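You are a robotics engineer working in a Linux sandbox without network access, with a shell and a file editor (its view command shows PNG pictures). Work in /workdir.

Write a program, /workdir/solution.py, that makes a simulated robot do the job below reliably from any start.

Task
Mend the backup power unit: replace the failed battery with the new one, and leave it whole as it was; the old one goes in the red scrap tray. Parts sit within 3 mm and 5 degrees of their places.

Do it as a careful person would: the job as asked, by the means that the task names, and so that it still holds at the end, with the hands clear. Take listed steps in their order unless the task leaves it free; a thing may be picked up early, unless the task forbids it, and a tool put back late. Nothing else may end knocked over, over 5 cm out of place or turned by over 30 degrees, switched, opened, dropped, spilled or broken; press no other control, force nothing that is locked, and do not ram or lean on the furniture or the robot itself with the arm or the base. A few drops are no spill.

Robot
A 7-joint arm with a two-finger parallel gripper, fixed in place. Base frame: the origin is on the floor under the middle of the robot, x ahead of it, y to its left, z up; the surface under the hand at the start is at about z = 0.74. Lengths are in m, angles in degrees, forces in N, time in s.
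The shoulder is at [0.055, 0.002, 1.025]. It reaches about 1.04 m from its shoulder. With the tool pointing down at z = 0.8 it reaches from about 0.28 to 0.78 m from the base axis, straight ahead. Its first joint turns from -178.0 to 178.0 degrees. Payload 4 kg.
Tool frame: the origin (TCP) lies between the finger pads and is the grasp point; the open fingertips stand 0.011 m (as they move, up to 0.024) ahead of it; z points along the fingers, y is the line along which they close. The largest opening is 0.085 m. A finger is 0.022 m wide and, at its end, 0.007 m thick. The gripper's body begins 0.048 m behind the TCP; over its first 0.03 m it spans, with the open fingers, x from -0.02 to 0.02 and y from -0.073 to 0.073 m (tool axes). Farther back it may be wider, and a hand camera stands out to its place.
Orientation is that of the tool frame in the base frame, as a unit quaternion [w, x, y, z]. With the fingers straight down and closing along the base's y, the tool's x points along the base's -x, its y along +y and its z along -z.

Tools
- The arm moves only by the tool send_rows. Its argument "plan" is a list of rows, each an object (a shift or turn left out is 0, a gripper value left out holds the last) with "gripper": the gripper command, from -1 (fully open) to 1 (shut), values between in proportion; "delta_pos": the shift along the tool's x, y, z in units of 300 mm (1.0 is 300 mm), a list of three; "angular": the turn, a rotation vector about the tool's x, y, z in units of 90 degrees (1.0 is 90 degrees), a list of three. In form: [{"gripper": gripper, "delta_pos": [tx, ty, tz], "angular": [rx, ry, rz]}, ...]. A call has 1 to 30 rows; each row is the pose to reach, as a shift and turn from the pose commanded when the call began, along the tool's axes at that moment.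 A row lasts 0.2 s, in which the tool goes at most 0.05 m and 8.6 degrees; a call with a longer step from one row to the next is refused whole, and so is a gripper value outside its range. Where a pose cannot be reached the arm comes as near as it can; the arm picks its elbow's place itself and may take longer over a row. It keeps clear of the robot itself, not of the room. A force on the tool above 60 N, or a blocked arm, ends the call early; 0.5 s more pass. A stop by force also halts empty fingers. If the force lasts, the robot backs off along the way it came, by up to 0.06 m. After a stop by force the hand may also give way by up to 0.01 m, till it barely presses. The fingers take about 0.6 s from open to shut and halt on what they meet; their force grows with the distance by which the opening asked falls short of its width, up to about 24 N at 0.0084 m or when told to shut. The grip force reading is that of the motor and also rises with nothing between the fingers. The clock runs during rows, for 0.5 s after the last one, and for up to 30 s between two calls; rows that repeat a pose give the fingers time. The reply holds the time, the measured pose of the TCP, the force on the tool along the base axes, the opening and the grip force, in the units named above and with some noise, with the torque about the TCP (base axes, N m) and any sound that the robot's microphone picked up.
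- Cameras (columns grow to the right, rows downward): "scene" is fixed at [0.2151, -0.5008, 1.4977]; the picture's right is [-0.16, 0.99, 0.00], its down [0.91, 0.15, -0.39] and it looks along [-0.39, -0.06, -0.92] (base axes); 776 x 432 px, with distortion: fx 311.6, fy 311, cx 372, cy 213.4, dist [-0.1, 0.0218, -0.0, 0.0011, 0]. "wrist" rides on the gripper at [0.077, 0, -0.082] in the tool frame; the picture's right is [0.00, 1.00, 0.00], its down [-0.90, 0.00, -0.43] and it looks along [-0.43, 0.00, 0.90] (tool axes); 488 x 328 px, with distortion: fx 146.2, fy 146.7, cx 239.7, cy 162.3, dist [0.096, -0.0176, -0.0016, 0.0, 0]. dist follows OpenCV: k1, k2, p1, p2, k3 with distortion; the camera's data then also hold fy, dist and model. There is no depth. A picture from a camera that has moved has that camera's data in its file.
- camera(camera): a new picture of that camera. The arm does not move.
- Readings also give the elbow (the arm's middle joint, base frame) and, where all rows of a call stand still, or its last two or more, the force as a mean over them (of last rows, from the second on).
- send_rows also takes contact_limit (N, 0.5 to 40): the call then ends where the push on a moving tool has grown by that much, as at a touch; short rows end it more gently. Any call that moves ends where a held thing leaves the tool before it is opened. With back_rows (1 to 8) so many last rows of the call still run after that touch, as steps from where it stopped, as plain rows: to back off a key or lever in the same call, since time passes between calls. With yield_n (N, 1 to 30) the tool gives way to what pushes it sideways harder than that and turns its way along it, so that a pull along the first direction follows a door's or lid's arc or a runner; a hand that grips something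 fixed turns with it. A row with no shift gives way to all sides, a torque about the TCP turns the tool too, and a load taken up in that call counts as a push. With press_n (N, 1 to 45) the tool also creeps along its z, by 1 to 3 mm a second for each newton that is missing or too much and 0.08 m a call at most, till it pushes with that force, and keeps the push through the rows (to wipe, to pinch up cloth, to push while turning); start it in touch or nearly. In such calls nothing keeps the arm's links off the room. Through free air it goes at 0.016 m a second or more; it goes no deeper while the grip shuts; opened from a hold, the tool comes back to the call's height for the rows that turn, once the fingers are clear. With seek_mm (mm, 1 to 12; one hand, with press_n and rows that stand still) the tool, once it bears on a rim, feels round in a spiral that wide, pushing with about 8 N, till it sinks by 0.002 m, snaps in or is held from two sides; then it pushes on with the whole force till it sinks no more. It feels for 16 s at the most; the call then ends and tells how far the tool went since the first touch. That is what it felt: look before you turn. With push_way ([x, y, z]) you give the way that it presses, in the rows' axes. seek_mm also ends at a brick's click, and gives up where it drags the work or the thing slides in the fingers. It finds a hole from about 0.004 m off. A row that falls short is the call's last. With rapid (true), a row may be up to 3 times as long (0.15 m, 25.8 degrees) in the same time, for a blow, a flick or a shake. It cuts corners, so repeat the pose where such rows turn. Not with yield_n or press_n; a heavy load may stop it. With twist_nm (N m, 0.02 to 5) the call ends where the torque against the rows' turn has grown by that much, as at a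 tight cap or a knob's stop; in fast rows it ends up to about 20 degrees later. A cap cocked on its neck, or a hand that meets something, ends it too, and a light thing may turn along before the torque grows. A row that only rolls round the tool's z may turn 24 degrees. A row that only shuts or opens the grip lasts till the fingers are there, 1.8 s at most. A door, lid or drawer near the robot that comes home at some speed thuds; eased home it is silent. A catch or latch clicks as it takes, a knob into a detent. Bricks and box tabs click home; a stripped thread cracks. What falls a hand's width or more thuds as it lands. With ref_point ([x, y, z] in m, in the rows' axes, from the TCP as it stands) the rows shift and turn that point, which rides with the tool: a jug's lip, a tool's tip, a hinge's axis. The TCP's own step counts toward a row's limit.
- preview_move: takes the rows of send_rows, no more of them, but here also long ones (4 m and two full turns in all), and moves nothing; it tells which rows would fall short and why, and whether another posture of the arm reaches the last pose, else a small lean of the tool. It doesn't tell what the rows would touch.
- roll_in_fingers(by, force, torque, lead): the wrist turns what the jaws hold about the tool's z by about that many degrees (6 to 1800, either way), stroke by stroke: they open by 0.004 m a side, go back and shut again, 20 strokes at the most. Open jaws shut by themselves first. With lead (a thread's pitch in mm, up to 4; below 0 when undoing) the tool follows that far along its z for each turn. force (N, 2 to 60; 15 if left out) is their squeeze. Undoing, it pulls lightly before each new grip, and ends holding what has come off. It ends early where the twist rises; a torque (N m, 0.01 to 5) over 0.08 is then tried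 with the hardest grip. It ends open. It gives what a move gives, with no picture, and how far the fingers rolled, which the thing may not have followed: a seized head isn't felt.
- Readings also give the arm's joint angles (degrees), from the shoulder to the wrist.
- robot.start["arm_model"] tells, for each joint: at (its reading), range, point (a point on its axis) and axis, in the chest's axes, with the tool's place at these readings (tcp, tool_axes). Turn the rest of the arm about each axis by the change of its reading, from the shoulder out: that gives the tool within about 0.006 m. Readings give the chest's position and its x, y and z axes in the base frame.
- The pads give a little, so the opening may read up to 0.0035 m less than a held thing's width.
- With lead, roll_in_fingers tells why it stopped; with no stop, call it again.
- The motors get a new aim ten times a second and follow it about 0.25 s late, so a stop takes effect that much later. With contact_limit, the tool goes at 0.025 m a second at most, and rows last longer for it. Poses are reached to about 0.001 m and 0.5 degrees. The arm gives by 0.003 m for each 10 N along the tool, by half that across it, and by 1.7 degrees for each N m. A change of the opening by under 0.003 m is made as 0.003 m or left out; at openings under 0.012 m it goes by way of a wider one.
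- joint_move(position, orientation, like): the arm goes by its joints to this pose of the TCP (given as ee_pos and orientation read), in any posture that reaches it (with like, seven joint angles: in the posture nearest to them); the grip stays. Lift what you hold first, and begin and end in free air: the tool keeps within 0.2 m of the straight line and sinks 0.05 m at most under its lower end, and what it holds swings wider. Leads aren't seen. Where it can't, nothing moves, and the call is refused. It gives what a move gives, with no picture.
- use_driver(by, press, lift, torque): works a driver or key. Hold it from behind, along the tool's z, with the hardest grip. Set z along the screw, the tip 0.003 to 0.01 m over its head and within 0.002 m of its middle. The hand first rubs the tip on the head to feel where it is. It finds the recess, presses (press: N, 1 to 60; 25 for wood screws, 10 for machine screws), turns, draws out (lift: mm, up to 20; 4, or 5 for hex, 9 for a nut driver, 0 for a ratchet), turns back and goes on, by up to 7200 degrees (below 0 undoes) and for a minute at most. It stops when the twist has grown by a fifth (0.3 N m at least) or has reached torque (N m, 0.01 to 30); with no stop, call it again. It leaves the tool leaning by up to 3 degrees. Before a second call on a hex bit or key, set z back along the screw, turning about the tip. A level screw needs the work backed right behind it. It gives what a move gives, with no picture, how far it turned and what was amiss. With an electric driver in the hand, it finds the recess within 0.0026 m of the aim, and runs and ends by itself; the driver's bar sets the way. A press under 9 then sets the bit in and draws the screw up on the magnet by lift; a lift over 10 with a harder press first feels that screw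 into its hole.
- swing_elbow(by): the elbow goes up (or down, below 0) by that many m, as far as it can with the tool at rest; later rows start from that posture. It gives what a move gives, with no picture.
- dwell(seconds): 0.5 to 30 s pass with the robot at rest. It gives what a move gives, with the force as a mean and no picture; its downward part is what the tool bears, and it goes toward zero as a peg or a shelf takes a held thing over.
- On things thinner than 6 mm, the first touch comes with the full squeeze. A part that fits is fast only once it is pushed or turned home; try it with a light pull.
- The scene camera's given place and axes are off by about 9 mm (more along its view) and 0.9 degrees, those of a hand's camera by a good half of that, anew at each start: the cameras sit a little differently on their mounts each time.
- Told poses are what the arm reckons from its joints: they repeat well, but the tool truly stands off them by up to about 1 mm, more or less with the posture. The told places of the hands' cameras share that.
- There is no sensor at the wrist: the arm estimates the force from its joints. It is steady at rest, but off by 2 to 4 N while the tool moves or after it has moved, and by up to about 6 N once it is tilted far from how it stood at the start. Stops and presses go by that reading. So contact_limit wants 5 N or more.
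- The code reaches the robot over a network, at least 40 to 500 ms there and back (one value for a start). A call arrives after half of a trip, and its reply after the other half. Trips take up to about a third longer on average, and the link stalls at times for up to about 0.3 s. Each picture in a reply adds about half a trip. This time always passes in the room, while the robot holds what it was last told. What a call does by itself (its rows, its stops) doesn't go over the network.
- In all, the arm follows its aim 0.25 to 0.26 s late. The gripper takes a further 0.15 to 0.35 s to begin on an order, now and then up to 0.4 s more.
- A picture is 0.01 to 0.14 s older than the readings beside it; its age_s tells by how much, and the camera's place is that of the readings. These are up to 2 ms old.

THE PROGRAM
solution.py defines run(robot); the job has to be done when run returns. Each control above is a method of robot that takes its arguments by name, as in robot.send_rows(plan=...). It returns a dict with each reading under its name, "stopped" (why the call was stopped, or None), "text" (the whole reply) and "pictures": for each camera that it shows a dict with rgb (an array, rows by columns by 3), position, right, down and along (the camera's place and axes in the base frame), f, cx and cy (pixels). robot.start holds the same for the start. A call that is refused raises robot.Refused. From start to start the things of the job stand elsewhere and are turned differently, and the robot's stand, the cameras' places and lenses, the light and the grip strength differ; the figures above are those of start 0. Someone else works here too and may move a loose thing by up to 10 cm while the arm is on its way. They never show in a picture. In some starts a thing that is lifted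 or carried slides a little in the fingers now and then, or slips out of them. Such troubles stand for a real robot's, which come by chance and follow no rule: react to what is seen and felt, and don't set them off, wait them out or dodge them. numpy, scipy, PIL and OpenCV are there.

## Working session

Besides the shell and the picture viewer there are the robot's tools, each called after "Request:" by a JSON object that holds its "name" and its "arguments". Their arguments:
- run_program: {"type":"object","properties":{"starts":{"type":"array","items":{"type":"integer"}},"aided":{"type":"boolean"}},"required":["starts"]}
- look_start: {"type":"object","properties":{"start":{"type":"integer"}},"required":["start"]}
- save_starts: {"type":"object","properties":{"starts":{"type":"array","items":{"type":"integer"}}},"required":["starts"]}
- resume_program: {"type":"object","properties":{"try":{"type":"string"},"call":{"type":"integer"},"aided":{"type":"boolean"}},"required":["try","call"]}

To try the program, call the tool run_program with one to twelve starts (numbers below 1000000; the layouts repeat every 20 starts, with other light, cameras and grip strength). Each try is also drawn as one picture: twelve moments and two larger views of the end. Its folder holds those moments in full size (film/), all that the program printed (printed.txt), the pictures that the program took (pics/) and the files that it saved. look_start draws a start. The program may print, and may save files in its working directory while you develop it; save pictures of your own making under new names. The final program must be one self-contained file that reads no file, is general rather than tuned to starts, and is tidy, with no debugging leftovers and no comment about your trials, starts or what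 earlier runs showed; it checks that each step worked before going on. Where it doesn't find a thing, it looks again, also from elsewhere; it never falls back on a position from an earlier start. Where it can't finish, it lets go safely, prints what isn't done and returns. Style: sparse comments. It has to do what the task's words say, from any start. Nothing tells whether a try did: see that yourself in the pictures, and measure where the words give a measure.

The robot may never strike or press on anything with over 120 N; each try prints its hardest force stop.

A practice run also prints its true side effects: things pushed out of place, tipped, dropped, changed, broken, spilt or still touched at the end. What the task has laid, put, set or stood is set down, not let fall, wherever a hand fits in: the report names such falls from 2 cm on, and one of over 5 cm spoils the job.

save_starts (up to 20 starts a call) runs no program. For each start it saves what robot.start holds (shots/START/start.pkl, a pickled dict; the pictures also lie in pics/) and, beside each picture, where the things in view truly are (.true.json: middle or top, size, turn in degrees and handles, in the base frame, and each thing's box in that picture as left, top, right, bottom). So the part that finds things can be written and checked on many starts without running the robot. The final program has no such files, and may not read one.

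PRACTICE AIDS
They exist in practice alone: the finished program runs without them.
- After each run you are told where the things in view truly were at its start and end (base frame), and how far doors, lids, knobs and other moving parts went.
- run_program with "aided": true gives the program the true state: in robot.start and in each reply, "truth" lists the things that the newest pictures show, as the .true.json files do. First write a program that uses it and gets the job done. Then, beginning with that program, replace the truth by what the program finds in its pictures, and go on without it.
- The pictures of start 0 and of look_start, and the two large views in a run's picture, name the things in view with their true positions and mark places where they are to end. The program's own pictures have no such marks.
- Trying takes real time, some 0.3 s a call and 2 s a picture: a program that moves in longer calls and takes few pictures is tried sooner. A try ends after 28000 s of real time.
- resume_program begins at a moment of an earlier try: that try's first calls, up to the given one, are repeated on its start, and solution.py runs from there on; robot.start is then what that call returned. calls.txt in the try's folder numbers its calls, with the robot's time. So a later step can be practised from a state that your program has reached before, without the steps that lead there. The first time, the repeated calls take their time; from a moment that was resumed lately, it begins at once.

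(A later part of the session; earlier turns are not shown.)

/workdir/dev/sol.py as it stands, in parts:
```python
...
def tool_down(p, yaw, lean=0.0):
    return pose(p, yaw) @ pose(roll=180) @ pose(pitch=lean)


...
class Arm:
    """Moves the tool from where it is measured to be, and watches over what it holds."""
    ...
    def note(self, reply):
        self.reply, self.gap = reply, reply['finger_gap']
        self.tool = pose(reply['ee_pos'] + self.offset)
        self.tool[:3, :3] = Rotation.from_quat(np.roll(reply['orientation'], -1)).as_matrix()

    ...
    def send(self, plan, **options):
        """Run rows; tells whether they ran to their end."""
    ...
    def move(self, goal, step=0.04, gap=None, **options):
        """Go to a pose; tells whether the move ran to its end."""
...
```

Request:
{"name": "run_program", "arguments": {"starts": [1], "aided": true}}

```text
start 1: the program ran to its end; ended at 212 s after 157 calls; force stops 0; side effects: none; picture: runs/009_start1/film.png
truly, at the start (base frame, m): new battery middle [0.056, -0.552, 0.772], turned 106.0 degrees; battery cover middle [0.249, -0.535, 0.83], turned -180.0 degrees; red scrap tray top [0.502, -0.535, 0.75], turned 0.0 degrees; backup power unit middle [0.288, -0.535, 0.784], turned -180.0 degrees; green job board middle [0.27, -0.495, 0.743], turned -180.0 degrees
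truly, at the end (base frame, m): battery cover middle [0.249, -0.535, 0.83], turned -180.0 degrees; failed battery middle [0.503, -0.536, 0.776], turned -180.0 degrees; backup power unit middle [0.287, -0.535, 0.784], turned -180.0 degrees; green job board middle [0.27, -0.495, 0.743], turned -180.0 degrees; red scrap tray middle [0.502, -0.535, 0.758], turned -180.0 degrees; backup power leaflet middle [0.367, -0.825, 0.873], turned 165.0 degrees
y-0.1 t0.5) F [0.2, -0.5, -1.3] gap 0.0369 0.0 j7 33  
  #137 t186 n2  (261.5 134.1 36.2 y-0.1 t0.3) F [0.0, 0.0, -1.1] gap 0.0369 0.0 j7 33  
  #138 t187 n1  (261.5 134.2 36.2 y-0.1 t0.4) F [0.6, -0.2, -0.9] gap 0.016 42.7 j7 33  
  #139 t188 n5  (260.9 134.5 54.3 y-0.1 t0.3) F [0.0, -1.6, 0.6] gap 0.016 42.7 j7 34  
== insert cover
  #140 t190 n5  (260.8 134.6 134.0 y-0.1 t0.3) F [0.1, -0.4, -1.1] gap 0.016 43.0 j7 35  
  #141 t193 n12  (1.1 -0.8 132.7 y0.0 t0.2) F [-0.2, 0.4, -1.2] gap 0.016 42.5 j7 62  
  #142 shot 33
     grip good 1.00/37 dev 0.16 [-0.71  0.18 21.49] [ -0.06  -0.03 179.62] (0.3 -0.9 110.9 y0.1 t0.3) err(0.4 -0.0 -0.1 y0.3 T0)
     track power unit True good 1.00/36 dev 0.46 [249.4 -535.7 y0.10] err(1.0 -0.7 0.0 y0.1 T0)
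  #143 t195 n2  (1.2 -0.6 132.1 y0.1 t0.6) F [-0.9, 0.1, -1.2] gap 0.016 42.7 j7 62  
  #144 t196 n2  (0.6 0.6 132.3 y0.1 t0.3) F [-0.7, -1.0, 0.0] gap 0.016 42.3 j7 62  
  #145 t198 n2  (0.6 -0.6 132.7 y-0.4 t0.3) F [-0.7, -2.2, -2.3] gap 0.016 42.5 j7 62  
  #146 t199 n5 cont=12 (0.8 0.6 115.9 y0.1 t0.9) F [0.0, -0.7, -0.1] gap 0.016 42.5 j7 62  
  #147 shot 34
     grip good 1.00/37 dev 0.16 [-0.64  0.18 21.46] [ -0.03  -0.03 179.62] (-0.2 0.6 94.4 y0.1 t0.4) err(1.1 -0.1 0.4 y0.2 T1)
     track power unit True good 1.00/30 dev 0.44 [249.2 -535.8 y0.05] err(0.8 -0.8 0.0 y0.1 T0)
  #148 t200 n2  (0.9 -0.2 115.3 y0.2 t0.3) F [-0.5, -0.4, -1.0] gap 0.016 43.0 j7 62  
  #149 t202 n2  (0.9 -0.1 115.0 y-0.3 t0.3) F [0.3, -0.1, -0.2] gap 0.016 42.7 j7 62  
  #150 t202 n2  (-0.1 0.6 116.8 y-0.1 t0.4) F [0.2, -1.0, -1.2] gap 0.016 42.7 j7 62  
== press_home cover
  #151 t205 n10  (1.2 0.2 105.9 y-0.1 t0.2) F [0.1, 4.3, 23.4] gap 0.016 42.7 j7 61 snap 
  #152 t206 n4  (1.2 0.2 105.9 y-0.1 t0.3) F [3.1, -2.0, 4.1] gap 0.016 42.6 j7 61  
  #153 shot 35
     grip good 1.00/37 dev 0.16 [-0.75  0.2  21.46] [ -0.06  -0.04 179.63] (0.1 0.0 84.0 y0.0 t0.3) err(0.3 -0.8 0.0 y0.1 T0)
  #154 t209 n1  (1.2 0.3 105.8 y-0.1 t0.3) F [0.6, -2.7, 1.6] gap 0.0359 0.1 j7 61  
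  #155 t210 n2  (0.7 -0.1 144.4 y-0.1 t0.6) F [0.8, -2.4, -0.6] gap 0.0359 0.0 j7 62  
  #156 shot 36
     track power unit False good 0.53/54 dev 0.23 [249.2 -535.8 y0.05] err(0.8 -0.8 0.0 y0.1 T0)
     spot power unit False 0.4s 
     track cover True good 1.00/42 dev 0.16 (0.1 0.2 84.0 y0.0 t0.0) err(0.3 -0.6 0.0 y0.1 T0)
The battery is replaced and the unit is whole again.
== let_go 
  #157 t212 n3  (0.4 0.2 220.3 y-0.1 t0.6) F [1.4, -2.2, 1.1] gap 0.0359 0.0 j7 63
```

```bash
cd /workdir; cut -c1-190 runs/009_start1/printed.txt | head -215
```

```text
== survey 
  #1 t4 n17  [ 282. -490.  986.] y-66 F [2.6, 0.3, -1.6] gap 0.0851 0.0 j7 -2  
  #2 shot 1
     spot power unit True 0.5s ('(0.0 0.0 0.0 y-0.0 t0.0)', 'err(4.6 -2.7 -0.0 y0.0 T0) !!!')
  #3 t8 n15  (35.2 -0.3 170.0 y-166.9 t0.2) F [-1.4, -0.9, 0.4] gap 0.0851 0.1 j7 -90  
  #4 shot 2
  #5 t12 n15  (20.1 39.9 240.0 y-66.9 t0.2) F [-0.2, -2.7, -1.0] gap 0.0851 0.0 j7 -2  
  #6 shot 3
  #7 t16 n15  (36.1 -0.0 149.5 y33.2 t0.1) F [-0.7, -2.2, 0.1] gap 0.0851 0.1 j7 87  
  #8 shot 4
     calib good 0.98/345 dev 0.25 [-3.31  3.19  0.32  1.28 -3.52 -2.15] 0.74 [ 0.21  0.26  0.15  2.83  1.71  6.72 88.84] err(-0.0 -0.3 -0.0 y0.0 T0)
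     spot scrap tray True 0.1s ('(254.0 1.0 0.0 y0.6 t0.0)', 'err(1.4 0.9 0.0 y0.6 T0)')
     spot new battery True 0.4s ('(-192.9 -17.4 26.0 y-73.5 t0.0)', 'err(0.5 -0.9 -0.0 y0.5 T0)')
== pick cover
     grasp [ 0.    0.   21.45] [  0.   0. 180.] 0.036000000000000004 0.1s
  #9 t18 n6  (-0.1 0.3 146.3 y-0.2 t0.2) F [1.2, -2.0, -0.3] gap 0.0365 0.1 j7 61  
  #10 shot 5
     track power unit True good 1.00/82 dev 0.15 [249.4 -535.6 y0.04] err(-0.0 -0.6 -0.0 y0.0 T0)
  #11 t20 n2  (-0.2 0.0 146.1 y-0.0 t0.3) F [1.3, -1.6, -1.1] gap 0.0365 0.0 j7 61  
  #12 t22 n10 cont=12 (0.5 0.1 104.8 y-0.0 t0.4) F [1.0, 0.2, 0.5] gap 0.0365 0.0 j7 60  
  #13 shot 6
     track cover True good 0.85/33 dev 0.15 (0.1 -0.0 84.0 y-0.1 t0.0) err(0.5 -0.6 -0.0 y-0.0 T0)
  #14 t23 n2  (0.4 -0.1 106.1 y-0.0 t0.3) F [1.5, -0.8, 0.6] gap 0.0365 0.0 j7 60  
  #15 t24 n2  (0.5 -0.2 105.1 y-0.0 t0.3) F [2.0, -2.2, -1.3] gap 0.0365 0.1 j7 60  
  #16 t25 n2  (-0.6 0.2 105.7 y-0.0 t0.5) F [1.0, -2.3, -1.1] gap 0.0365 0.0 j7 60  
  #17 t26 n1  (-0.7 0.4 105.6 y-0.0 t0.5) F [0.6, -1.7, -1.0] gap 0.016 42.8 j7 60  
  #18 t28 n5  (-0.5 0.2 123.5 y-0.0 t0.5) F [-0.3, -2.6, -2.9] gap 0.016 43.1 j7 61 pop 
== lay cover
  #19 t29 n2  (-0.7 0.2 133.9 y-0.0 t0.5) F [0.9, -1.2, -2.1] gap 0.016 43.0 j7 61  
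  #20 t32 n12  (259.7 135.1 132.8 y-0.0 t0.4) F [0.9, -2.3, 0.8] gap 0.016 43.2 j7 33  
  #21 shot 7
     grip good 0.97/36 dev 0.33 [ 0.87  0.37 24.32] [  -0.21   -0.77 -179.68] (260.7 134.7 108.4 y0.1 t0.3) err(1.0 -0.7 0.4 y0.2 T0)
  #22 t33 n2  (259.5 134.9 133.1 y-0.0 t0.4) F [0.9, -2.3, 0.8] gap 0.016 42.6 j7 34  
  #23 t34 n2  (258.4 136.2 132.9 y-0.5 t0.9) F [-0.1, -1.0, 0.3] gap 0.016 42.6 j7 33  
  #24 t35 n2  (258.5 134.9 132.4 y-0.0 t1.0) F [0.3, -1.2, 0.5] gap 0.016 43.0 j7 34  
  #25 t40 n21 cont=9 (258.9 134.8 39.0 y-0.0 t0.7) F [0.3, -0.8, 6.1] gap 0.016 42.9 j7 32  
  #26 t42 n1  (259.0 134.7 39.1 y-0.0 t0.7) F [0.8, -1.2, -1.6] gap 0.0359 0.1 j7 32  
  #27 t43 n4  (258.7 135.3 119.5 y-0.0 t0.6) F [0.3, -0.9, -1.8] gap 0.0359 0.0 j7 34  
  #28 shot 8
     track cover True good 0.91/41 dev 0.40 (260.3 134.7 14.7 y-0.2 t0.2) err(1.6 -0.7 0.7 y-0.1 T0)
== pick link plug
     grasp [ 0.    0.   23.26] [  0.   0. 180.] 0.034 0.1s
  #29 t45 n2  (258.8 135.5 123.3 y-0.0 t0.6) F [0.9, -0.6, -1.5] gap 0.0359 0.0 j7 34  
  #30 t48 n13  (30.0 0.7 123.4 y-90.0 t0.4) F [0.7, -1.0, -0.2] gap 0.0329 0.1 j7 -19  
  #31 shot 9
     track power unit True good 1.00/107 dev 0.17 [249.0 -535.9 y0.18] err(-0.4 -0.9 0.0 y0.2 T0)
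  #32 t49 n2  (32.6 -0.6 123.0 y-90.0 t0.5) F [0.5, -1.6, 0.5] gap 0.0329 0.0 j7 -19  
  #33 t50 n2  (31.1 -0.0 123.6 y-90.0 t0.3) F [0.2, -2.2, -0.6] gap 0.0329 0.1 j7 -19  
  #34 t51 n2  (31.1 0.7 122.8 y-90.0 t0.3) F [0.3, -1.9, 0.2] gap 0.0329 0.0 j7 -19  
  #35 t53 n9 cont=12 (31.3 0.1 84.8 y-90.1 t0.2) F [0.6, -1.5, -0.6] gap 0.0329 0.0 j7 -19  
  #36 shot 10
     track link plug True good 1.00/30 dev 0.40 (30.7 0.4 61.5 y-90.3 t0.0) err(-0.3 -0.4 0.5 y-0.1 T0)
  #37 t55 n2  (31.1 -0.0 85.0 y-90.2 t0.5) F [-0.1, -0.9, 0.4] gap 0.0329 0.1 j7 -18  
  #38 t56 n2  (31.3 0.7 84.8 y-90.5 t0.2) F [-0.5, -0.1, -1.3] gap 0.0329 0.1 j7 -19  
  #39 t57 n2  (30.0 0.8 84.6 y-90.6 t0.2) F [0.0, 0.3, -0.9] gap 0.0329 0.1 j7 -19  
  #40 t58 n1  (31.2 0.7 84.9 y-90.0 t0.2) F [3.3, -0.6, -0.8] gap 0.022 43.0 j7 -19  
  #41 t59 n5  (30.3 0.3 105.2 y-90.2 t0.1) F [-0.4, -0.9, -1.8] gap 0.022 43.2 j7 -19 pop 
== lay link plug
  #42 t61 n3  (30.6 -0.4 132.4 y-90.2 t0.1) F [0.8, -1.9, -1.9] gap 0.022 42.5 j7 -19  
  #43 t62 n6  (32.0 145.8 133.6 y-89.7 t0.2) F [-0.4, -1.2, -1.9] gap 0.022 42.8 j7 -25  
  #44 shot 11
     grip good 0.80/16 dev 0.31 [ 0.3  0.4 23.4] [   0.23   -0.19 -179.99] (31.3 145.3 109.9 y-89.9 t0.1) err(-0.1 -0.4 -0.1 y0.3 T1)
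  #45 t68 n22 cont=9 (31.3 145.6 35.2 y-89.7 t0.2) F [0.6, -1.0, 0.3] gap 0.022 42.2 j7 -24  stopped in row 22: the force on the tool changed by as much as was ask
  #46 shot 12
     grip good 0.80/16 dev 0.30 [ 0.31  0.43 23.41] [   0.08   -0.2  -179.99] (30.8 145.3 11.3 y-89.8 t0.1) err(-0.6 -0.5 -0.7 y0.4 T1)
  #47 t69 n1  (31.3 145.6 35.1 y-89.8 t0.2) F [0.7, -1.1, 0.0] gap 0.0336 0.1 j7 -24  
  #48 t70 n4  (31.0 144.9 123.3 y-89.7 t0.2) F [0.2, -1.1, -0.7] gap 0.0336 0.1 j7 -25  
  #49 shot 13
     track link plug True good 1.00/30 dev 0.54 (31.6 146.8 11.3 y-89.8 t0.1) err(0.2 1.1 0.3 y0.3 T0)
== pick failed battery
     grasp [-2.72  0.   28.46] [  0.  -7. 180.] 0.053 0.0s
  #50 t74 n13  (-2.9 0.1 122.6 y0.1 t7.0) F [1.1, 0.7, 1.3] gap 0.0528 0.1 j7 66  
  #51 shot 14
     track power unit True good 0.99/102 dev 0.18 [249.4 -535.8 y0.14] err(1.0 -0.8 0.0 y0.1 T0)
     track failed battery True good 1.00/32 dev 0.24 (-1.0 0.1 32.0 y-0.0 t0.0) err(0.4 -0.6 0.0 y0.1 T0)
  #52 t75 n2  (-3.3 -0.1 122.6 y0.1 t6.9) F [0.9, 0.6, 0.4] gap 0.0528 0.1 j7 66  
  #53 t76 n2  (-3.8 0.1 122.5 y-0.4 t6.8) F [0.9, 0.2, -0.7] gap 0.0528 0.1 j7 65  
  #54 t77 n2  (-4.2 0.2 122.1 y0.1 t7.3) F [0.9, 0.4, -1.3] gap 0.0528 0.0 j7 66  
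  #55 t80 n14 cont=12 (-3.8 0.6 60.0 y0.1 t6.9) F [1.4, 0.0, 3.3] gap 0.0528 0.2 j7 66  
  #56 shot 15
     track failed battery True good 1.00/32 dev 0.18 (-1.3 0.0 32.0 y-0.2 t0.0) err(0.1 -0.8 0.0 y-0.0 T0)
  #57 t81 n2  (-3.4 -1.1 60.5 y-0.4 t6.9) F [-0.1, -1.9, 0.5] gap 0.0528 0.1 j7 65  
  #58 t82 n2  (-4.0 -0.1 60.4 y-0.4 t6.9) F [-0.4, -2.3, 0.4] gap 0.0528 0.0 j7 65  
  #59 t83 n2  (-4.0 1.0 60.5 y0.2 t7.0) F [0.5, -1.7, 0.3] gap 0.0528 0.1 j7 66  
  #60 t85 n1  (-4.1 0.6 60.7 y0.2 t7.0) F [1.8, -2.7, 0.3] gap 0.0428 42.9 j7 66  
  #61 t87 n7  (-4.3 0.9 94.3 y0.2 t7.0) F [1.3, -1.8, -7.2] gap 0.0428 42.5 j7 66  
== lay failed battery
  #62 t88 n4  (-4.8 0.8 153.1 y0.2 t7.0) F [0.3, -1.7, -7.1] gap 0.0428 41.9 j7 67  
  #63 t91 n11  (251.1 1.6 152.6 y0.6 t7.2) F [-0.3, 1.7, -6.4] gap 0.0428 42.4 j7 49  
  #64 shot 16
     grip good 1.00/28 dev 0.23 [-0.65  0.39 28.75] [  0.12  -7.09 179.66] (254.2 1.2 124.1 y0.5 t0.2) err(-0.4 -1.0 0.1 y-0.4 T0)
     track scrap tray True good 0.89/24 dev 0.32 (253.5 -1.0 -0.0 y0.0 t0.0) err(0.9 -1.1 0.0 y0.1 T0)
  #65 t92 n2  (251.0 -0.6 152.6 y0.1 t7.1) F [0.2, -0.6, -6.7] gap 0.0428 42.2 j7 49  
  #66 t94 n2  (250.1 -1.7 152.8 y0.1 t7.2) F [-0.8, -1.7, -7.4] gap 0.0428 42.5 j7 49  
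  #67 t94 n2  (250.9 -0.2 152.5 y0.1 t6.7) F [1.1, 0.2, -7.0] gap 0.0428 42.6 j7 49  
  #68 t99 n21 cont=9 (250.4 -1.3 58.9 y-0.0 t7.0) F [0.7, -0.2, -4.0] gap 0.0428 42.6 j7 48  stopped in row 21: the force on the tool changed by as much as was ask
  #69 shot 17
     grip good 1.00/27 dev 0.22 [-0.64  0.38 28.65] [  0.02  -7.18 179.68] (253.2 -1.3 29.9 y0.1 t0.1) err(0.6 -0.5 -0.1 y0.2 T0)
  #70 t100 n1  (250.7 -1.5 59.3 y0.1 t7.1) F [1.1, -0.6, -0.9] gap 0.0536 0.0 j7 48  
  #71 t102 n3  (251.0 -1.1 122.7 y0.1 t7.1) F [1.2, -0.9, -0.4] gap 0.0536 0.0 j7 48  
  #72 shot 18
     track failed battery True good 1.00/32 dev 0.24 (253.6 -1.4 29.9 y0.0 t0.1) err(-0.1 -0.6 -0.1 y0.2 T0)
== pick new battery
     grasp [ 0.    0.   27.29] [  0.   0. 180.] 0.053 0.0s
  #73 t105 n13  (-193.1 -16.3 123.9 y-73.6 t0.1) F [-0.6, -0.9, -1.5] gap 0.0536 0.0 j7 17  
  #74 shot 19
     track new battery True good 0.97/39 dev 0.24 (-193.5 -16.6 26.0 y-73.9 t0.0) err(-0.1 -0.9 -0.0 y0.2 T0)
  #75 t106 n2  (-192.8 -16.4 123.8 y-74.0 t0.3) F [0.6, -0.8, -1.2] gap 0.0536 0.1 j7 17  
  #76 t107 n2  (-194.2 -17.4 123.6 y-74.0 t0.4) F [0.5, 0.2, -0.8] gap 0.0536 0.1 j7 17  
  #77 t108 n2  (-192.6 -16.5 124.0 y-74.0 t0.1) F [-0.7, 0.1, -1.3] gap 0.0536 0.0 j7 17  
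  #78 t112 n16 cont=12 (-194.4 -17.1 52.9 y-74.0 t0.1) F [-1.3, -1.8, 0.1] gap 0.0536 0.0 j7 17  
  #79 shot 20
     track new battery True good 1.00/40 dev 0.16 (-193.8 -16.5 26.0 y-73.9 t0.0) err(-0.4 -0.7 0.0 y0.3 T0)
  #80 t113 n2  (-193.1 -16.0 54.0 y-73.6 t0.4) F [-0.7, -1.5, 0.6] gap 0.0536 0.0 j7 17  
  #81 t114 n2  (-194.5 -17.0 52.9 y-74.0 t0.1) F [0.4, -1.2, -0.1] gap 0.0536 0.1 j7 17  
  #82 t115 n2  (-193.1 -16.3 52.8 y-74.0 t0.1) F [-0.8, -0.9, 0.8] gap 0.0536 0.1 j7 17  
  #83 t117 n1  (-193.3 -16.4 52.9 y-74.0 t0.1) F [0.0, 0.4, 1.2] gap 0.0428 42.3 j7 17  
  #84 t119 n7  (-193.7 -16.3 87.4 y-74.0 t0.3) F [-0.6, -1.4, -5.2] gap 0.0428 43.3 j7 16  
== insert new battery
  #85 t121 n5  (-193.1 -16.4 150.4 y-73.9 t0.3) F [-0.8, -1.9, -7.0] gap 0.0428 42.8 j7 17  
  #86 t123 n11  (-0.4 1.2 150.4 y-0.1 t0.5) F [-0.4, -2.5, -7.0] gap 0.0428 42.5 j7 61  
  #87 shot 21
     grip good 1.00/36 dev 0.61 [ 1.04  0.35 26.32] [ -0.17   0.14 179.89] (0.4 0.5 123.7 y0.1 t0.4) err(0.8 -0.3 0.7 y0.2 T0)
     track power unit True good 1.00/83 dev 0.17 [249.3 -535.8 y0.01] err(0.9 -0.8 0.0 y0.0 T0)
  #88 t125 n2  (-1.1 0.5 149.7 y-0.0 t0.5) F [0.5, -1.1, -5.3] gap 0.0428 42.7 j7 61  
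  #89 t126 n2  (-1.1 -0.0 150.5 y-0.5 t0.3) F [1.7, -1.6, -4.7] gap 0.0428 42.7 j7 61  
  #90 t127 n2  (-1.1 0.1 150.1 y-0.0 t0.3) F [0.9, -1.2, -5.6] gap 0.0428 42.4 j7 61  
  #91 t130 n15 cont=12 (-1.4 1.3 83.8 y-0.0 t0.6) F [-0.6, -2.1, -6.0] gap 0.0428 42.5 j7 60  
  #92 shot 22
     grip good 1.00/36 dev 0.22 [ 1.    0.35 26.3 ] [ -0.17   0.11 179.89] (-1.1 1.1 57.6 y0.2 t0.3) err(0.2 -0.6 0.6 y0.2 T1)
     track power unit True good 0.61/44 dev 0.19 [249.0 -535.8 y0.06] err(0.6 -0.8 0.0 y0.1 T0)
  #93 t131 n2  (-0.9 -0.0 84.7 y-0.5 t0.4) F [-0.7, -0.9, -5.7] gap 0.0428 43.1 j7 60  
  #94 t132 n2  (-1.2 0.3 85.0 y0.0 t0.2) F [0.9, -1.4, -6.5] gap 0.0428 42.8 j7 60  
  #95 t133 n2  (-1.7 -0.0 83.1 y-0.1 t0.6) F [0.2, -2.0, -5.4] gap 0.0428 43.1 j7 60  
== press_home new battery
  #96 t136 n9 cont=12 (-1.0 -0.8 59.1 y-0.1 t0.1) F [0.0, 0.2, 2.3] gap 0.0428 42.7 j7 60  
  #97 shot 23
     grip good 1.00/35 dev 0.22 [ 1.01  0.34 26.29] [ -0.16   0.09 179.89] (-0.1 -0.7 32.8 y0.1 t0.2) err(0.9 -0.5 0.8 y0.2 T0)
  #98 t137 n1  (-1.1 -0.8 59.4 y-0.1 t0.1) F [1.0, -0.8, -0.6] gap 0.0536 0.1 j7 60  
  #99 t139 n3  (-1.1 -0.0 118.9 y-0.1 t0.6) F [0.6, -0.2, -1.6] gap 0.0536 0.1 j7 61  
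  #100 shot 24
     track power unit True good 1.00/95 dev 0.16 [249.0 -535.5 y0.06] err(0.6 -0.5 0.0 y0.1 T0)
     track new battery True good 1.00/40 dev 0.24 (-1.0 -0.5 32.0 y0.3 t0.0) err(0.1 -0.0 0.0 y0.3 T0)
== pick link plug
     grasp [ 0.    0.   23.26] [  0.   0. 180.] 0.034 0.0s
  #101 t140 n2  (-1.9 -0.5 123.3 y0.1 t0.6) F [1.0, -0.3, -1.6] gap 0.0536 0.1 j7 61  
  #102 t143 n13  (32.8 146.2 122.7 y-90.1 t0.3) F [1.0, -3.6, 0.5] gap 0.0344 0.0 j7 -26  
  #103 shot 25
     track link plug True good 1.00/30 dev 0.49 (30.9 146.5 11.3 y-89.6 t0.1) err(-0.2 1.0 0.3 y0.5 T0)
  #104 t144 n2  (31.3 146.4 122.7 y-89.9 t0.3) F [2.2, -3.1, -1.2] gap 0.0344 0.0 j7 -26  
  #105 t145 n2  (31.1 146.6 122.5 y-89.4 t0.3) F [1.1, -3.2, -1.9] gap 0.0344 0.0 j7 -25  
  #106 t146 n2  (31.0 146.6 122.4 y-89.4 t0.3) F [1.2, -2.6, -1.9] gap 0.0344 0.0 j7 -26  
  #107 t150 n19 cont=12 (30.8 146.5 34.9 y-89.4 t0.2) F [0.7, -3.1, -0.5] gap 0.0344 0.0 j7 -24  
  #108 shot 26
     track link plug True good 1.00/30 dev 0.30 (31.0 145.0 11.3 y-89.7 t0.1) err(-0.1 -0.5 0.3 y0.4 T0)
  #109 t152 n2  (31.2 144.4 34.8 y-89.9 t0.3) F [1.5, -1.6, -0.7] gap 0.0344 0.1 j7 -24  
  #110 t153 n2  (30.4 145.0 34.5 y-89.9 t0.3) F [1.2, -1.2, -0.5] gap 0.0344 0.0 j7 -24  
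  #111 t154 n2  (31.6 145.7 34.7 y-89.4 t0.3) F [1.0, -0.5, -2.2] gap 0.0344 0.0 j7 -24  
  #112 t155 n1  (31.6 145.7 34.8 y-89.4 t0.3) F [0.7, -1.0, -1.9] gap 0.022 43.2 j7 -24  
  #113 t156 n5  (31.1 145.2 55.0 y-89.4 t0.3) F [-1.4, -1.0, -3.5] gap 0.022 43.1 j7 -24  
== insert link plug
  #114 t158 n5  (31.3 145.3 133.2 y-89.3 t0.2) F [0.9, -1.4, -1.5] gap 0.022 42.5 j7 -25  
  #115 t160 n6  (31.6 0.7 131.6 y-89.9 t0.4) F [0.9, -0.7, -0.2] gap 0.022 42.7 j7 -19  
  #116 shot 27
     grip good 0.80/16 dev 0.32 [ 0.46  0.37 23.45] [  0.13  -0.01 179.82] (30.9 0.3 108.5 y-90.0 t0.3) err(-0.1 -0.2 -0.5 y0.0 T0)
     track power unit True good 0.90/100 dev 0.18 [249.0 -536.0 y0.32] err(0.6 -1.0 0.0 y0.3 T0)
  #117 t161 n2  (33.1 0.6 132.5 y-89.7 t0.3) F [0.1, -1.3, 0.1] gap 0.022 43.2 j7 -18  
  #118 t162 n2  (31.0 -0.2 131.5 y-90.2 t0.4) F [-0.6, -2.3, -0.6] gap 0.022 42.5 j7 -18  
  #119 t163 n2  (31.9 0.6 132.4 y-89.7 t0.2) F [-0.1, -1.9, -3.4] gap 0.022 42.4 j7 -18  
  #120 t165 n8 cont=12 (31.5 0.6 96.5 y-89.7 t0.2) F [-0.9, -2.4, 1.2] gap 0.022 42.1 j7 -18  
  #121 shot 28
     grip good 0.70/14 dev 0.34 [ 0.57  0.3  23.43] [  0.03  -0.03 179.82] (30.9 0.1 73.2 y-89.7 t0.3) err(-0.1 0.2 0.2 y-0.4 T0)
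     track power unit True good 0.77/75 dev 0.15 [249.6 -536.0 y0.22] err(1.2 -1.0 0.0 y0.2 T0)
  #122 t166 n2  (32.0 0.3 97.9 y-90.1 t0.4) F [-0.1, -1.0, -0.8] gap 0.022 42.8 j7 -18  
  #123 t167 n2  (31.6 0.4 97.4 y-90.1 t0.2) F [-0.5, -1.1, -1.5] gap 0.022 43.0 j7 -18  
== press_home link plug
  #124 t170 n10  (30.9 1.2 84.1 y-90.1 t0.4) F [-2.0, 4.3, 19.7] gap 0.022 42.5 j7 -18 snap 
  #125 t171 n4  (30.9 1.1 84.2 y-90.1 t0.3) F [0.4, 1.1, 2.9] gap 0.022 42.7 j7 -18  
  #126 shot 29
     grip good 0.55/11 dev 0.55 [ 0.08  0.32 23.38] [ -0.    -0.04 179.82] (30.4 0.9 60.9 y-90.1 t0.2) err(-0.0 0.1 -0.1 y0.1 T0)
  #127 t172 n1  (30.9 1.0 84.3 y-90.1 t0.1) F [-0.2, -1.1, 1.1] gap 0.0336 0.1 j7 -18  
  #128 t174 n2  (31.0 0.7 122.9 y-90.1 t0.3) F [1.2, -3.2, 0.5] gap 0.0336 0.0 j7 -18  
  #129 shot 30
     track power unit True good 1.00/107 dev 0.16 [249.1 -536.1 y0.20] err(0.7 -1.1 0.0 y0.2 T0)
     track link plug True good 0.93/28 dev 0.54 (31.0 0.5 61.5 y-90.0 t0.0) err(0.1 -0.5 0.5 y0.2 T0)
== pick cover
     grasp [ 0.    0.   21.45] [  0.   0. 180.] 0.036000000000000004 0.0s
  #130 t177 n13  (261.4 134.9 123.1 y0.0 t0.3) F [-1.5, -2.3, -0.3] gap 0.0369 0.0 j7 34  
  #131 shot 31
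     track cover True good 0.84/38 dev 0.41 (261.2 134.9 14.7 y-0.6 t0.2) err(1.8 -0.3 0.7 y-0.4 T0)
  #132 t178 n2  (261.1 134.7 123.6 y-0.5 t0.3) F [-2.7, -1.5, -0.3] gap 0.0369 0.1 j7 34  
  #133 t182 n19 cont=12 (260.8 134.2 36.2 y-0.5 t0.5) F [0.1, 0.1, 0.8] gap 0.0369 0.1 j7 32  
  #134 shot 32
     track cover True good 0.74/29 dev 0.28 (260.9 134.5 14.7 y0.1 t0.2) err(1.5 -0.8 0.7 y0.3 T0)
  #135 t184 n2  (262.2 134.5 36.6 y-0.1 t0.3) F [-0.2, 0.3, 0.0] gap 0.0369 0.0 j7 33  
  #136 t184 n2  (260.4 134.5 36.0 y-0.1 t0.5) F [0.2, -0.5, -1.3] gap 0.0369 0.0 j7 33  
  #137 t186 n2  (261.5 134.1 36.2 y-0.1 t0.3) F [0.0, 0.0, -1.1] gap 0.0369 0.0 j7 33  
  #138 t187 n1  (261.5 134.2 36.2 y-0.1 t0.4) F [0.6, -0.2, -0.9] gap 0.016 42.7 j7 33  
  #139 t188 n5  (260.9 134.5 54.3 y-0.1 t0.3) F [0.0, -1.6, 0.6] gap 0.016 42.7 j7 34  
== insert cover
  #140 t190 n5  (260.8 134.6 134.0 y-0.1 t0.3) F [0.1, -0.4, -1.1] gap 0.016 43.0 j7 35  
  #141 t193 n12  (1.1 -0.8 132.7 y0.0 t0.2) F [-0.2, 0.4, -1.2] gap 0.016 42.5 j7 62  
  #142 shot 33
     grip good 1.00/37 dev 0.16 [-0.71  0.18 21.49] [ -0.06  -0.03 179.62] (0.3 -0.9 110.9 y0.1 t0.3) err(0.4 -0.0 -0.1 y0.3 T0)
     track power unit True good 1.00/36 dev 0.46 [249.4 -535.7 y0.10] err(1.0 -0.7 0.0 y0.1 T0)
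  #143 t195 n2  (1.2 -0.6 132.1 y0.1 t0.6) F [-0.9, 0.1, -1.2] gap 0.016 42.7 j7 62  
  #144 t196 n2  (0.6 0.6 132.3 y0.1 t0.3) F [-0.7, -1.0, 0.0] gap 0.016 42.3 j7 62  
  #145 t198 n2  (0.6 -0.6 132.7 y-0.4 t0.3) F [-0.7, -2.2, -2.3] gap 0.016 42.5 j7 62  
  #146 t199 n5 cont=12 (0.8 0.6 115.9 y0.1 t0.9) F [0.0, -0.7, -0.1] gap 0.016 42.5 j7 62  
  #147 shot 34
     grip good 1.00/37 dev 0.16 [-0.64  0.18 21.46] [ -0.03  -0.03 179.62] (-0.2 0.6 94.4 y0.1 t0.4) err(1.1 -0.1 0.4 y0.2 T1)
     track power unit True good 1.00/30 dev 0.44 [249.2 -535.8 y0.05] err(0.8 -0.8 0.0 y0.1 T0)
  #148 t200 n2  (0.9 -0.2 115.3 y0.2 t0.3) F [-0.5, -0.4, -1.0] gap 0.016 43.0 j7 62  
  #149 t202 n2  (0.9 -0.1 115.0 y-0.3 t0.3) F [0.3, -0.1, -0.2] gap 0.016 42.7 j7 62  
  #150 t202 n2  (-0.1 0.6 116.8 y-0.1 t0.4) F [0.2, -1.0, -1.2] gap 0.016 42.7 j7 62  
```

View /workdir/runs/009_start1/film.png

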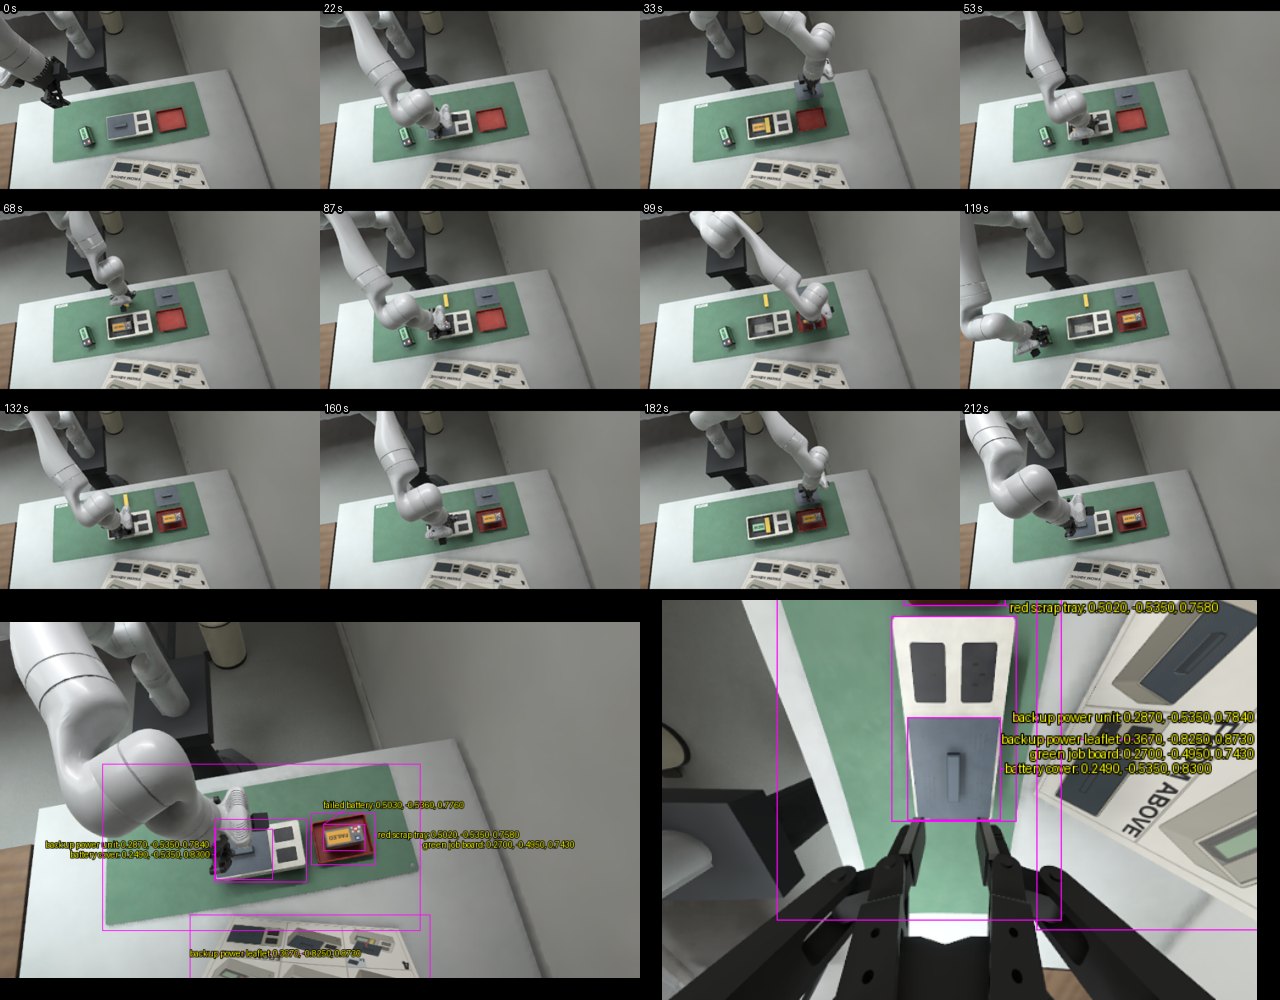

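```bash
cd /workdir/dev; cat sol.py > ../solution.py; cat >> ../solution.py <<'E'


def run(robot):
    np.set_printoptions(precision=2, suppress=True, linewidth=220)
    arm = Arm(robot)
    G = tool_down((0.25, -0.535, 0.9), 0)
    arm.move(G)
    C = None
    def rep(tag, cmd):
        D = arm.tool[:3, 3] - G[:3, 3]
        print(tag, 'cmd', np.array(cmd) * 1000, 'err', (D - cmd) * 1000, Rotation.from_matrix(arm.tool[:3, :3] @ G[:3, :3].T).as_rotvec(degrees=True), arm.reply['joint angles'])
    def rel(*ds):
        arm.send([{'delta_pos': (G[:3, :3].T @ np.array(d) / 0.3).tolist()} for d in ds])
    cmd = np.zeros(3); rep('start', cmd)
    for i in range(4):
        rel((0, 0, 0)); rep('noop', cmd)
    for i in range(14):
        rel((0.0002, 0, 0)); cmd = cmd + (0.0002, 0, 0); rep('x', cmd)
    for i in range(14):
        rel((0, 0.0002, 0)); cmd = cmd + (0, 0.0002, 0); rep('y', cmd)
    for i in range(6):
        rel((0, 0, 0.006), (0, 0, 0.006), (0, 0, 0.003), (0, 0, 0), (0, 0, 0)); rep('bounce', cmd)
    for i in range(6):
        rel((0.0003, 0, 0.006), (0.0003, 0, 0.006), (0.0003, 0, 0.003), (0.0003, 0, 0), (0.0003, 0, 0)); cmd = cmd + (0.0003, 0, 0); rep('bounce x', cmd)
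    for i in range(6):
        rel((0, 0.0003, 0.006), (0, 0.0003, 0.006), (0, 0.0003, 0.003), (0, 0.0003, 0), (0, 0.0003, 0)); cmd = cmd + (0, 0.0003, 0); rep('bounce y', cmd)
    for i in range(12):
        rel((0, 0, -0.001)); cmd = cmd + (0, 0, -0.001); rep('z', cmd)
    for i in range(6):
        rel(*[(0, 0, -0.003 * k) for k in (1, 2, 3, 3)]); cmd = cmd + (0, 0, -0.009); rep('zz', cmd)
        rel(*[(0, 0, 0.003 * k) for k in (1, 2, 3, 3)]); cmd = cmd + (0, 0, 0.009); rep('  up', cmd)
    for i in range(4):
        arm.note(robot.dwell(seconds=1.5)); rep('dwell', cmd)
E
```

```text
(no output)
```

Request:
{"name": "run_program", "arguments": {"starts": [1], "aided": true}}

```text
start 1: the program ran to its end; ended at 95 s after 80 calls; force stops 0; side effects: none; picture: runs/010_start1/film.png
truly, at the start (base frame, m): new battery middle [0.056, -0.552, 0.772], turned 106.0 degrees; battery cover middle [0.249, -0.535, 0.83], turned -180.0 degrees; red scrap tray top [0.502, -0.535, 0.75], turned 0.0 degrees; backup power unit middle [0.288, -0.535, 0.784], turned -180.0 degrees; green job board middle [0.27, -0.495, 0.743], turned -180.0 degrees
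truly, at the end (base frame, m): new battery middle [0.056, -0.552, 0.772], turned 106.0 degrees; battery cover middle [0.249, -0.535, 0.83], turned -180.0 degrees; red scrap tray top [0.502, -0.535, 0.75], turned 0.0 degrees; backup power unit middle [0.288, -0.535, 0.784], turned -180.0 degrees; green job board middle [0.27, -0.495, 0.743], turned -180.0 degrees; red scrap tray middle [0.502, -0.535, 0.758], turned -180.0 degrees; backup power leaflet middle [0.367, -0.825, 0.873], turned 165.0 degrees
0.11 -0.  ] [-78.8, 43.5, -17.2, 72.8, 12.9, 65.7, 60.8]
z cmd [ 4.6  4.6 -8. ] err [0.53 0.4  0.51] [ 0.23  0.11 -0.  ] [-78.8, 43.5, -17.2, 72.8, 12.9, 65.7, 60.8]
z cmd [ 4.6  4.6 -9. ] err [-0.57  0.5   0.01] [ 0.34  0.11 -0.11] [-78.9, 43.6, -17.1, 73.0, 12.9, 65.5, 60.8]
z cmd [  4.6   4.6 -10. ] err [ 0.13  0.2  -0.19] [ 0.23  0.11 -0.  ] [-78.9, 43.7, -17.1, 73.0, 12.9, 65.4, 60.8]
z cmd [  4.6   4.6 -11. ] err [-0.27  0.2  -0.09] [ 0.23  0.11 -0.11] [-78.9, 43.7, -17.1, 73.2, 12.9, 65.2, 60.8]
z cmd [  4.6   4.6 -12. ] err [-0.17  0.4  -0.29] [ 0.23  0.11 -0.11] [-78.9, 43.8, -17.1, 73.3, 12.9, 65.1, 60.7]
zz cmd [  4.6   4.6 -21. ] err [-0.07  0.   -0.29] [ 0.23  0.11 -0.11] [-78.8, 44.4, -16.9, 73.8, 13.1, 63.9, 60.6]
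  up cmd [  4.6   4.6 -12. ] err [-0.27  0.2  -0.09] [ 0.23  0.11 -0.  ] [-78.8, 43.8, -17.0, 73.2, 12.9, 65.0, 60.8]
zz cmd [  4.6   4.6 -21. ] err [ 0.13 -0.3  -0.59] [ 0.34  0.11 -0.11] [-78.8, 44.5, -16.8, 73.8, 13.0, 63.9, 60.7]
  up cmd [  4.6   4.6 -12. ] err [ 0.23  0.2  -0.29] [ 0.23  0.11 -0.  ] [-78.8, 43.8, -16.9, 73.2, 12.8, 65.0, 60.8]
zz cmd [  4.6   4.6 -21. ] err [ 0.23 -0.3  -0.39] [ 0.34  0.11 -0.11] [-78.7, 44.5, -16.7, 73.8, 12.9, 63.9, 60.7]
  up cmd [  4.6   4.6 -12. ] err [-0.07 -0.3  -0.09] [ 0.23  0.11 -0.  ] [-78.7, 43.8, -16.8, 73.1, 12.7, 65.1, 60.9]
zz cmd [  4.6   4.6 -21. ] err [-0.07 -0.3  -0.09] [ 0.34  0.11 -0.11] [-78.7, 44.4, -16.6, 73.7, 12.9, 63.9, 60.8]
  up cmd [  4.6   4.6 -12. ] err [ 0.03 -0.1   0.01] [ 0.23  0.11 -0.  ] [-78.7, 43.8, -16.7, 73.2, 12.7, 65.1, 61.0]
zz cmd [  4.6   4.6 -21. ] err [-0.57 -0.1  -0.19] [ 0.34  0.11 -0.11] [-79.3, 44.5, -17.8, 73.8, 13.8, 64.0, 60.2]
  up cmd [  4.6   4.6 -12. ] err [0.03 0.   0.11] [ 0.23  0.11 -0.  ] [-79.3, 43.9, -17.9, 73.1, 13.6, 65.2, 60.3]
zz cmd [  4.6   4.6 -21. ] err [ 0.33 -0.3  -0.39] [ 0.34  0.11 -0.  ] [-79.2, 44.6, -17.7, 73.7, 13.7, 64.0, 60.2]
  up cmd [  4.6   4.6 -12. ] err [ 0.23 -0.2   0.31] [ 0.23  0.11 -0.11] [-79.2, 43.9, -17.8, 73.1, 13.5, 65.2, 60.4]
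dwell cmd [  4.6   4.6 -12. ] err [ 0.13 -0.1  -0.09] [ 0.23  0.11 -0.  ] [-79.2, 44.0, -17.8, 73.1, 13.5, 65.2, 60.4]
dwell cmd [  4.6   4.6 -12. ] err [ 0.23 -0.1  -0.09] [ 0.23  0.11 -0.  ] [-79.2, 44.0, -17.8, 73.1, 13.5, 65.2, 60.4]
dwell cmd [  4.6   4.6 -12. ] err [ 0.13 -0.1  -0.09] [ 0.23  0.11 -0.  ] [-79.2, 44.0, -17.8, 73.1, 13.5, 65.2, 60.4]
dwell cmd [  4.6   4.6 -12. ] err [ 0.13 -0.1  -0.09] [ 0.23  0.11 -0.  ] [-79.2, 44.0, -17.8, 73.1, 13.5, 65.2, 60.4]
```

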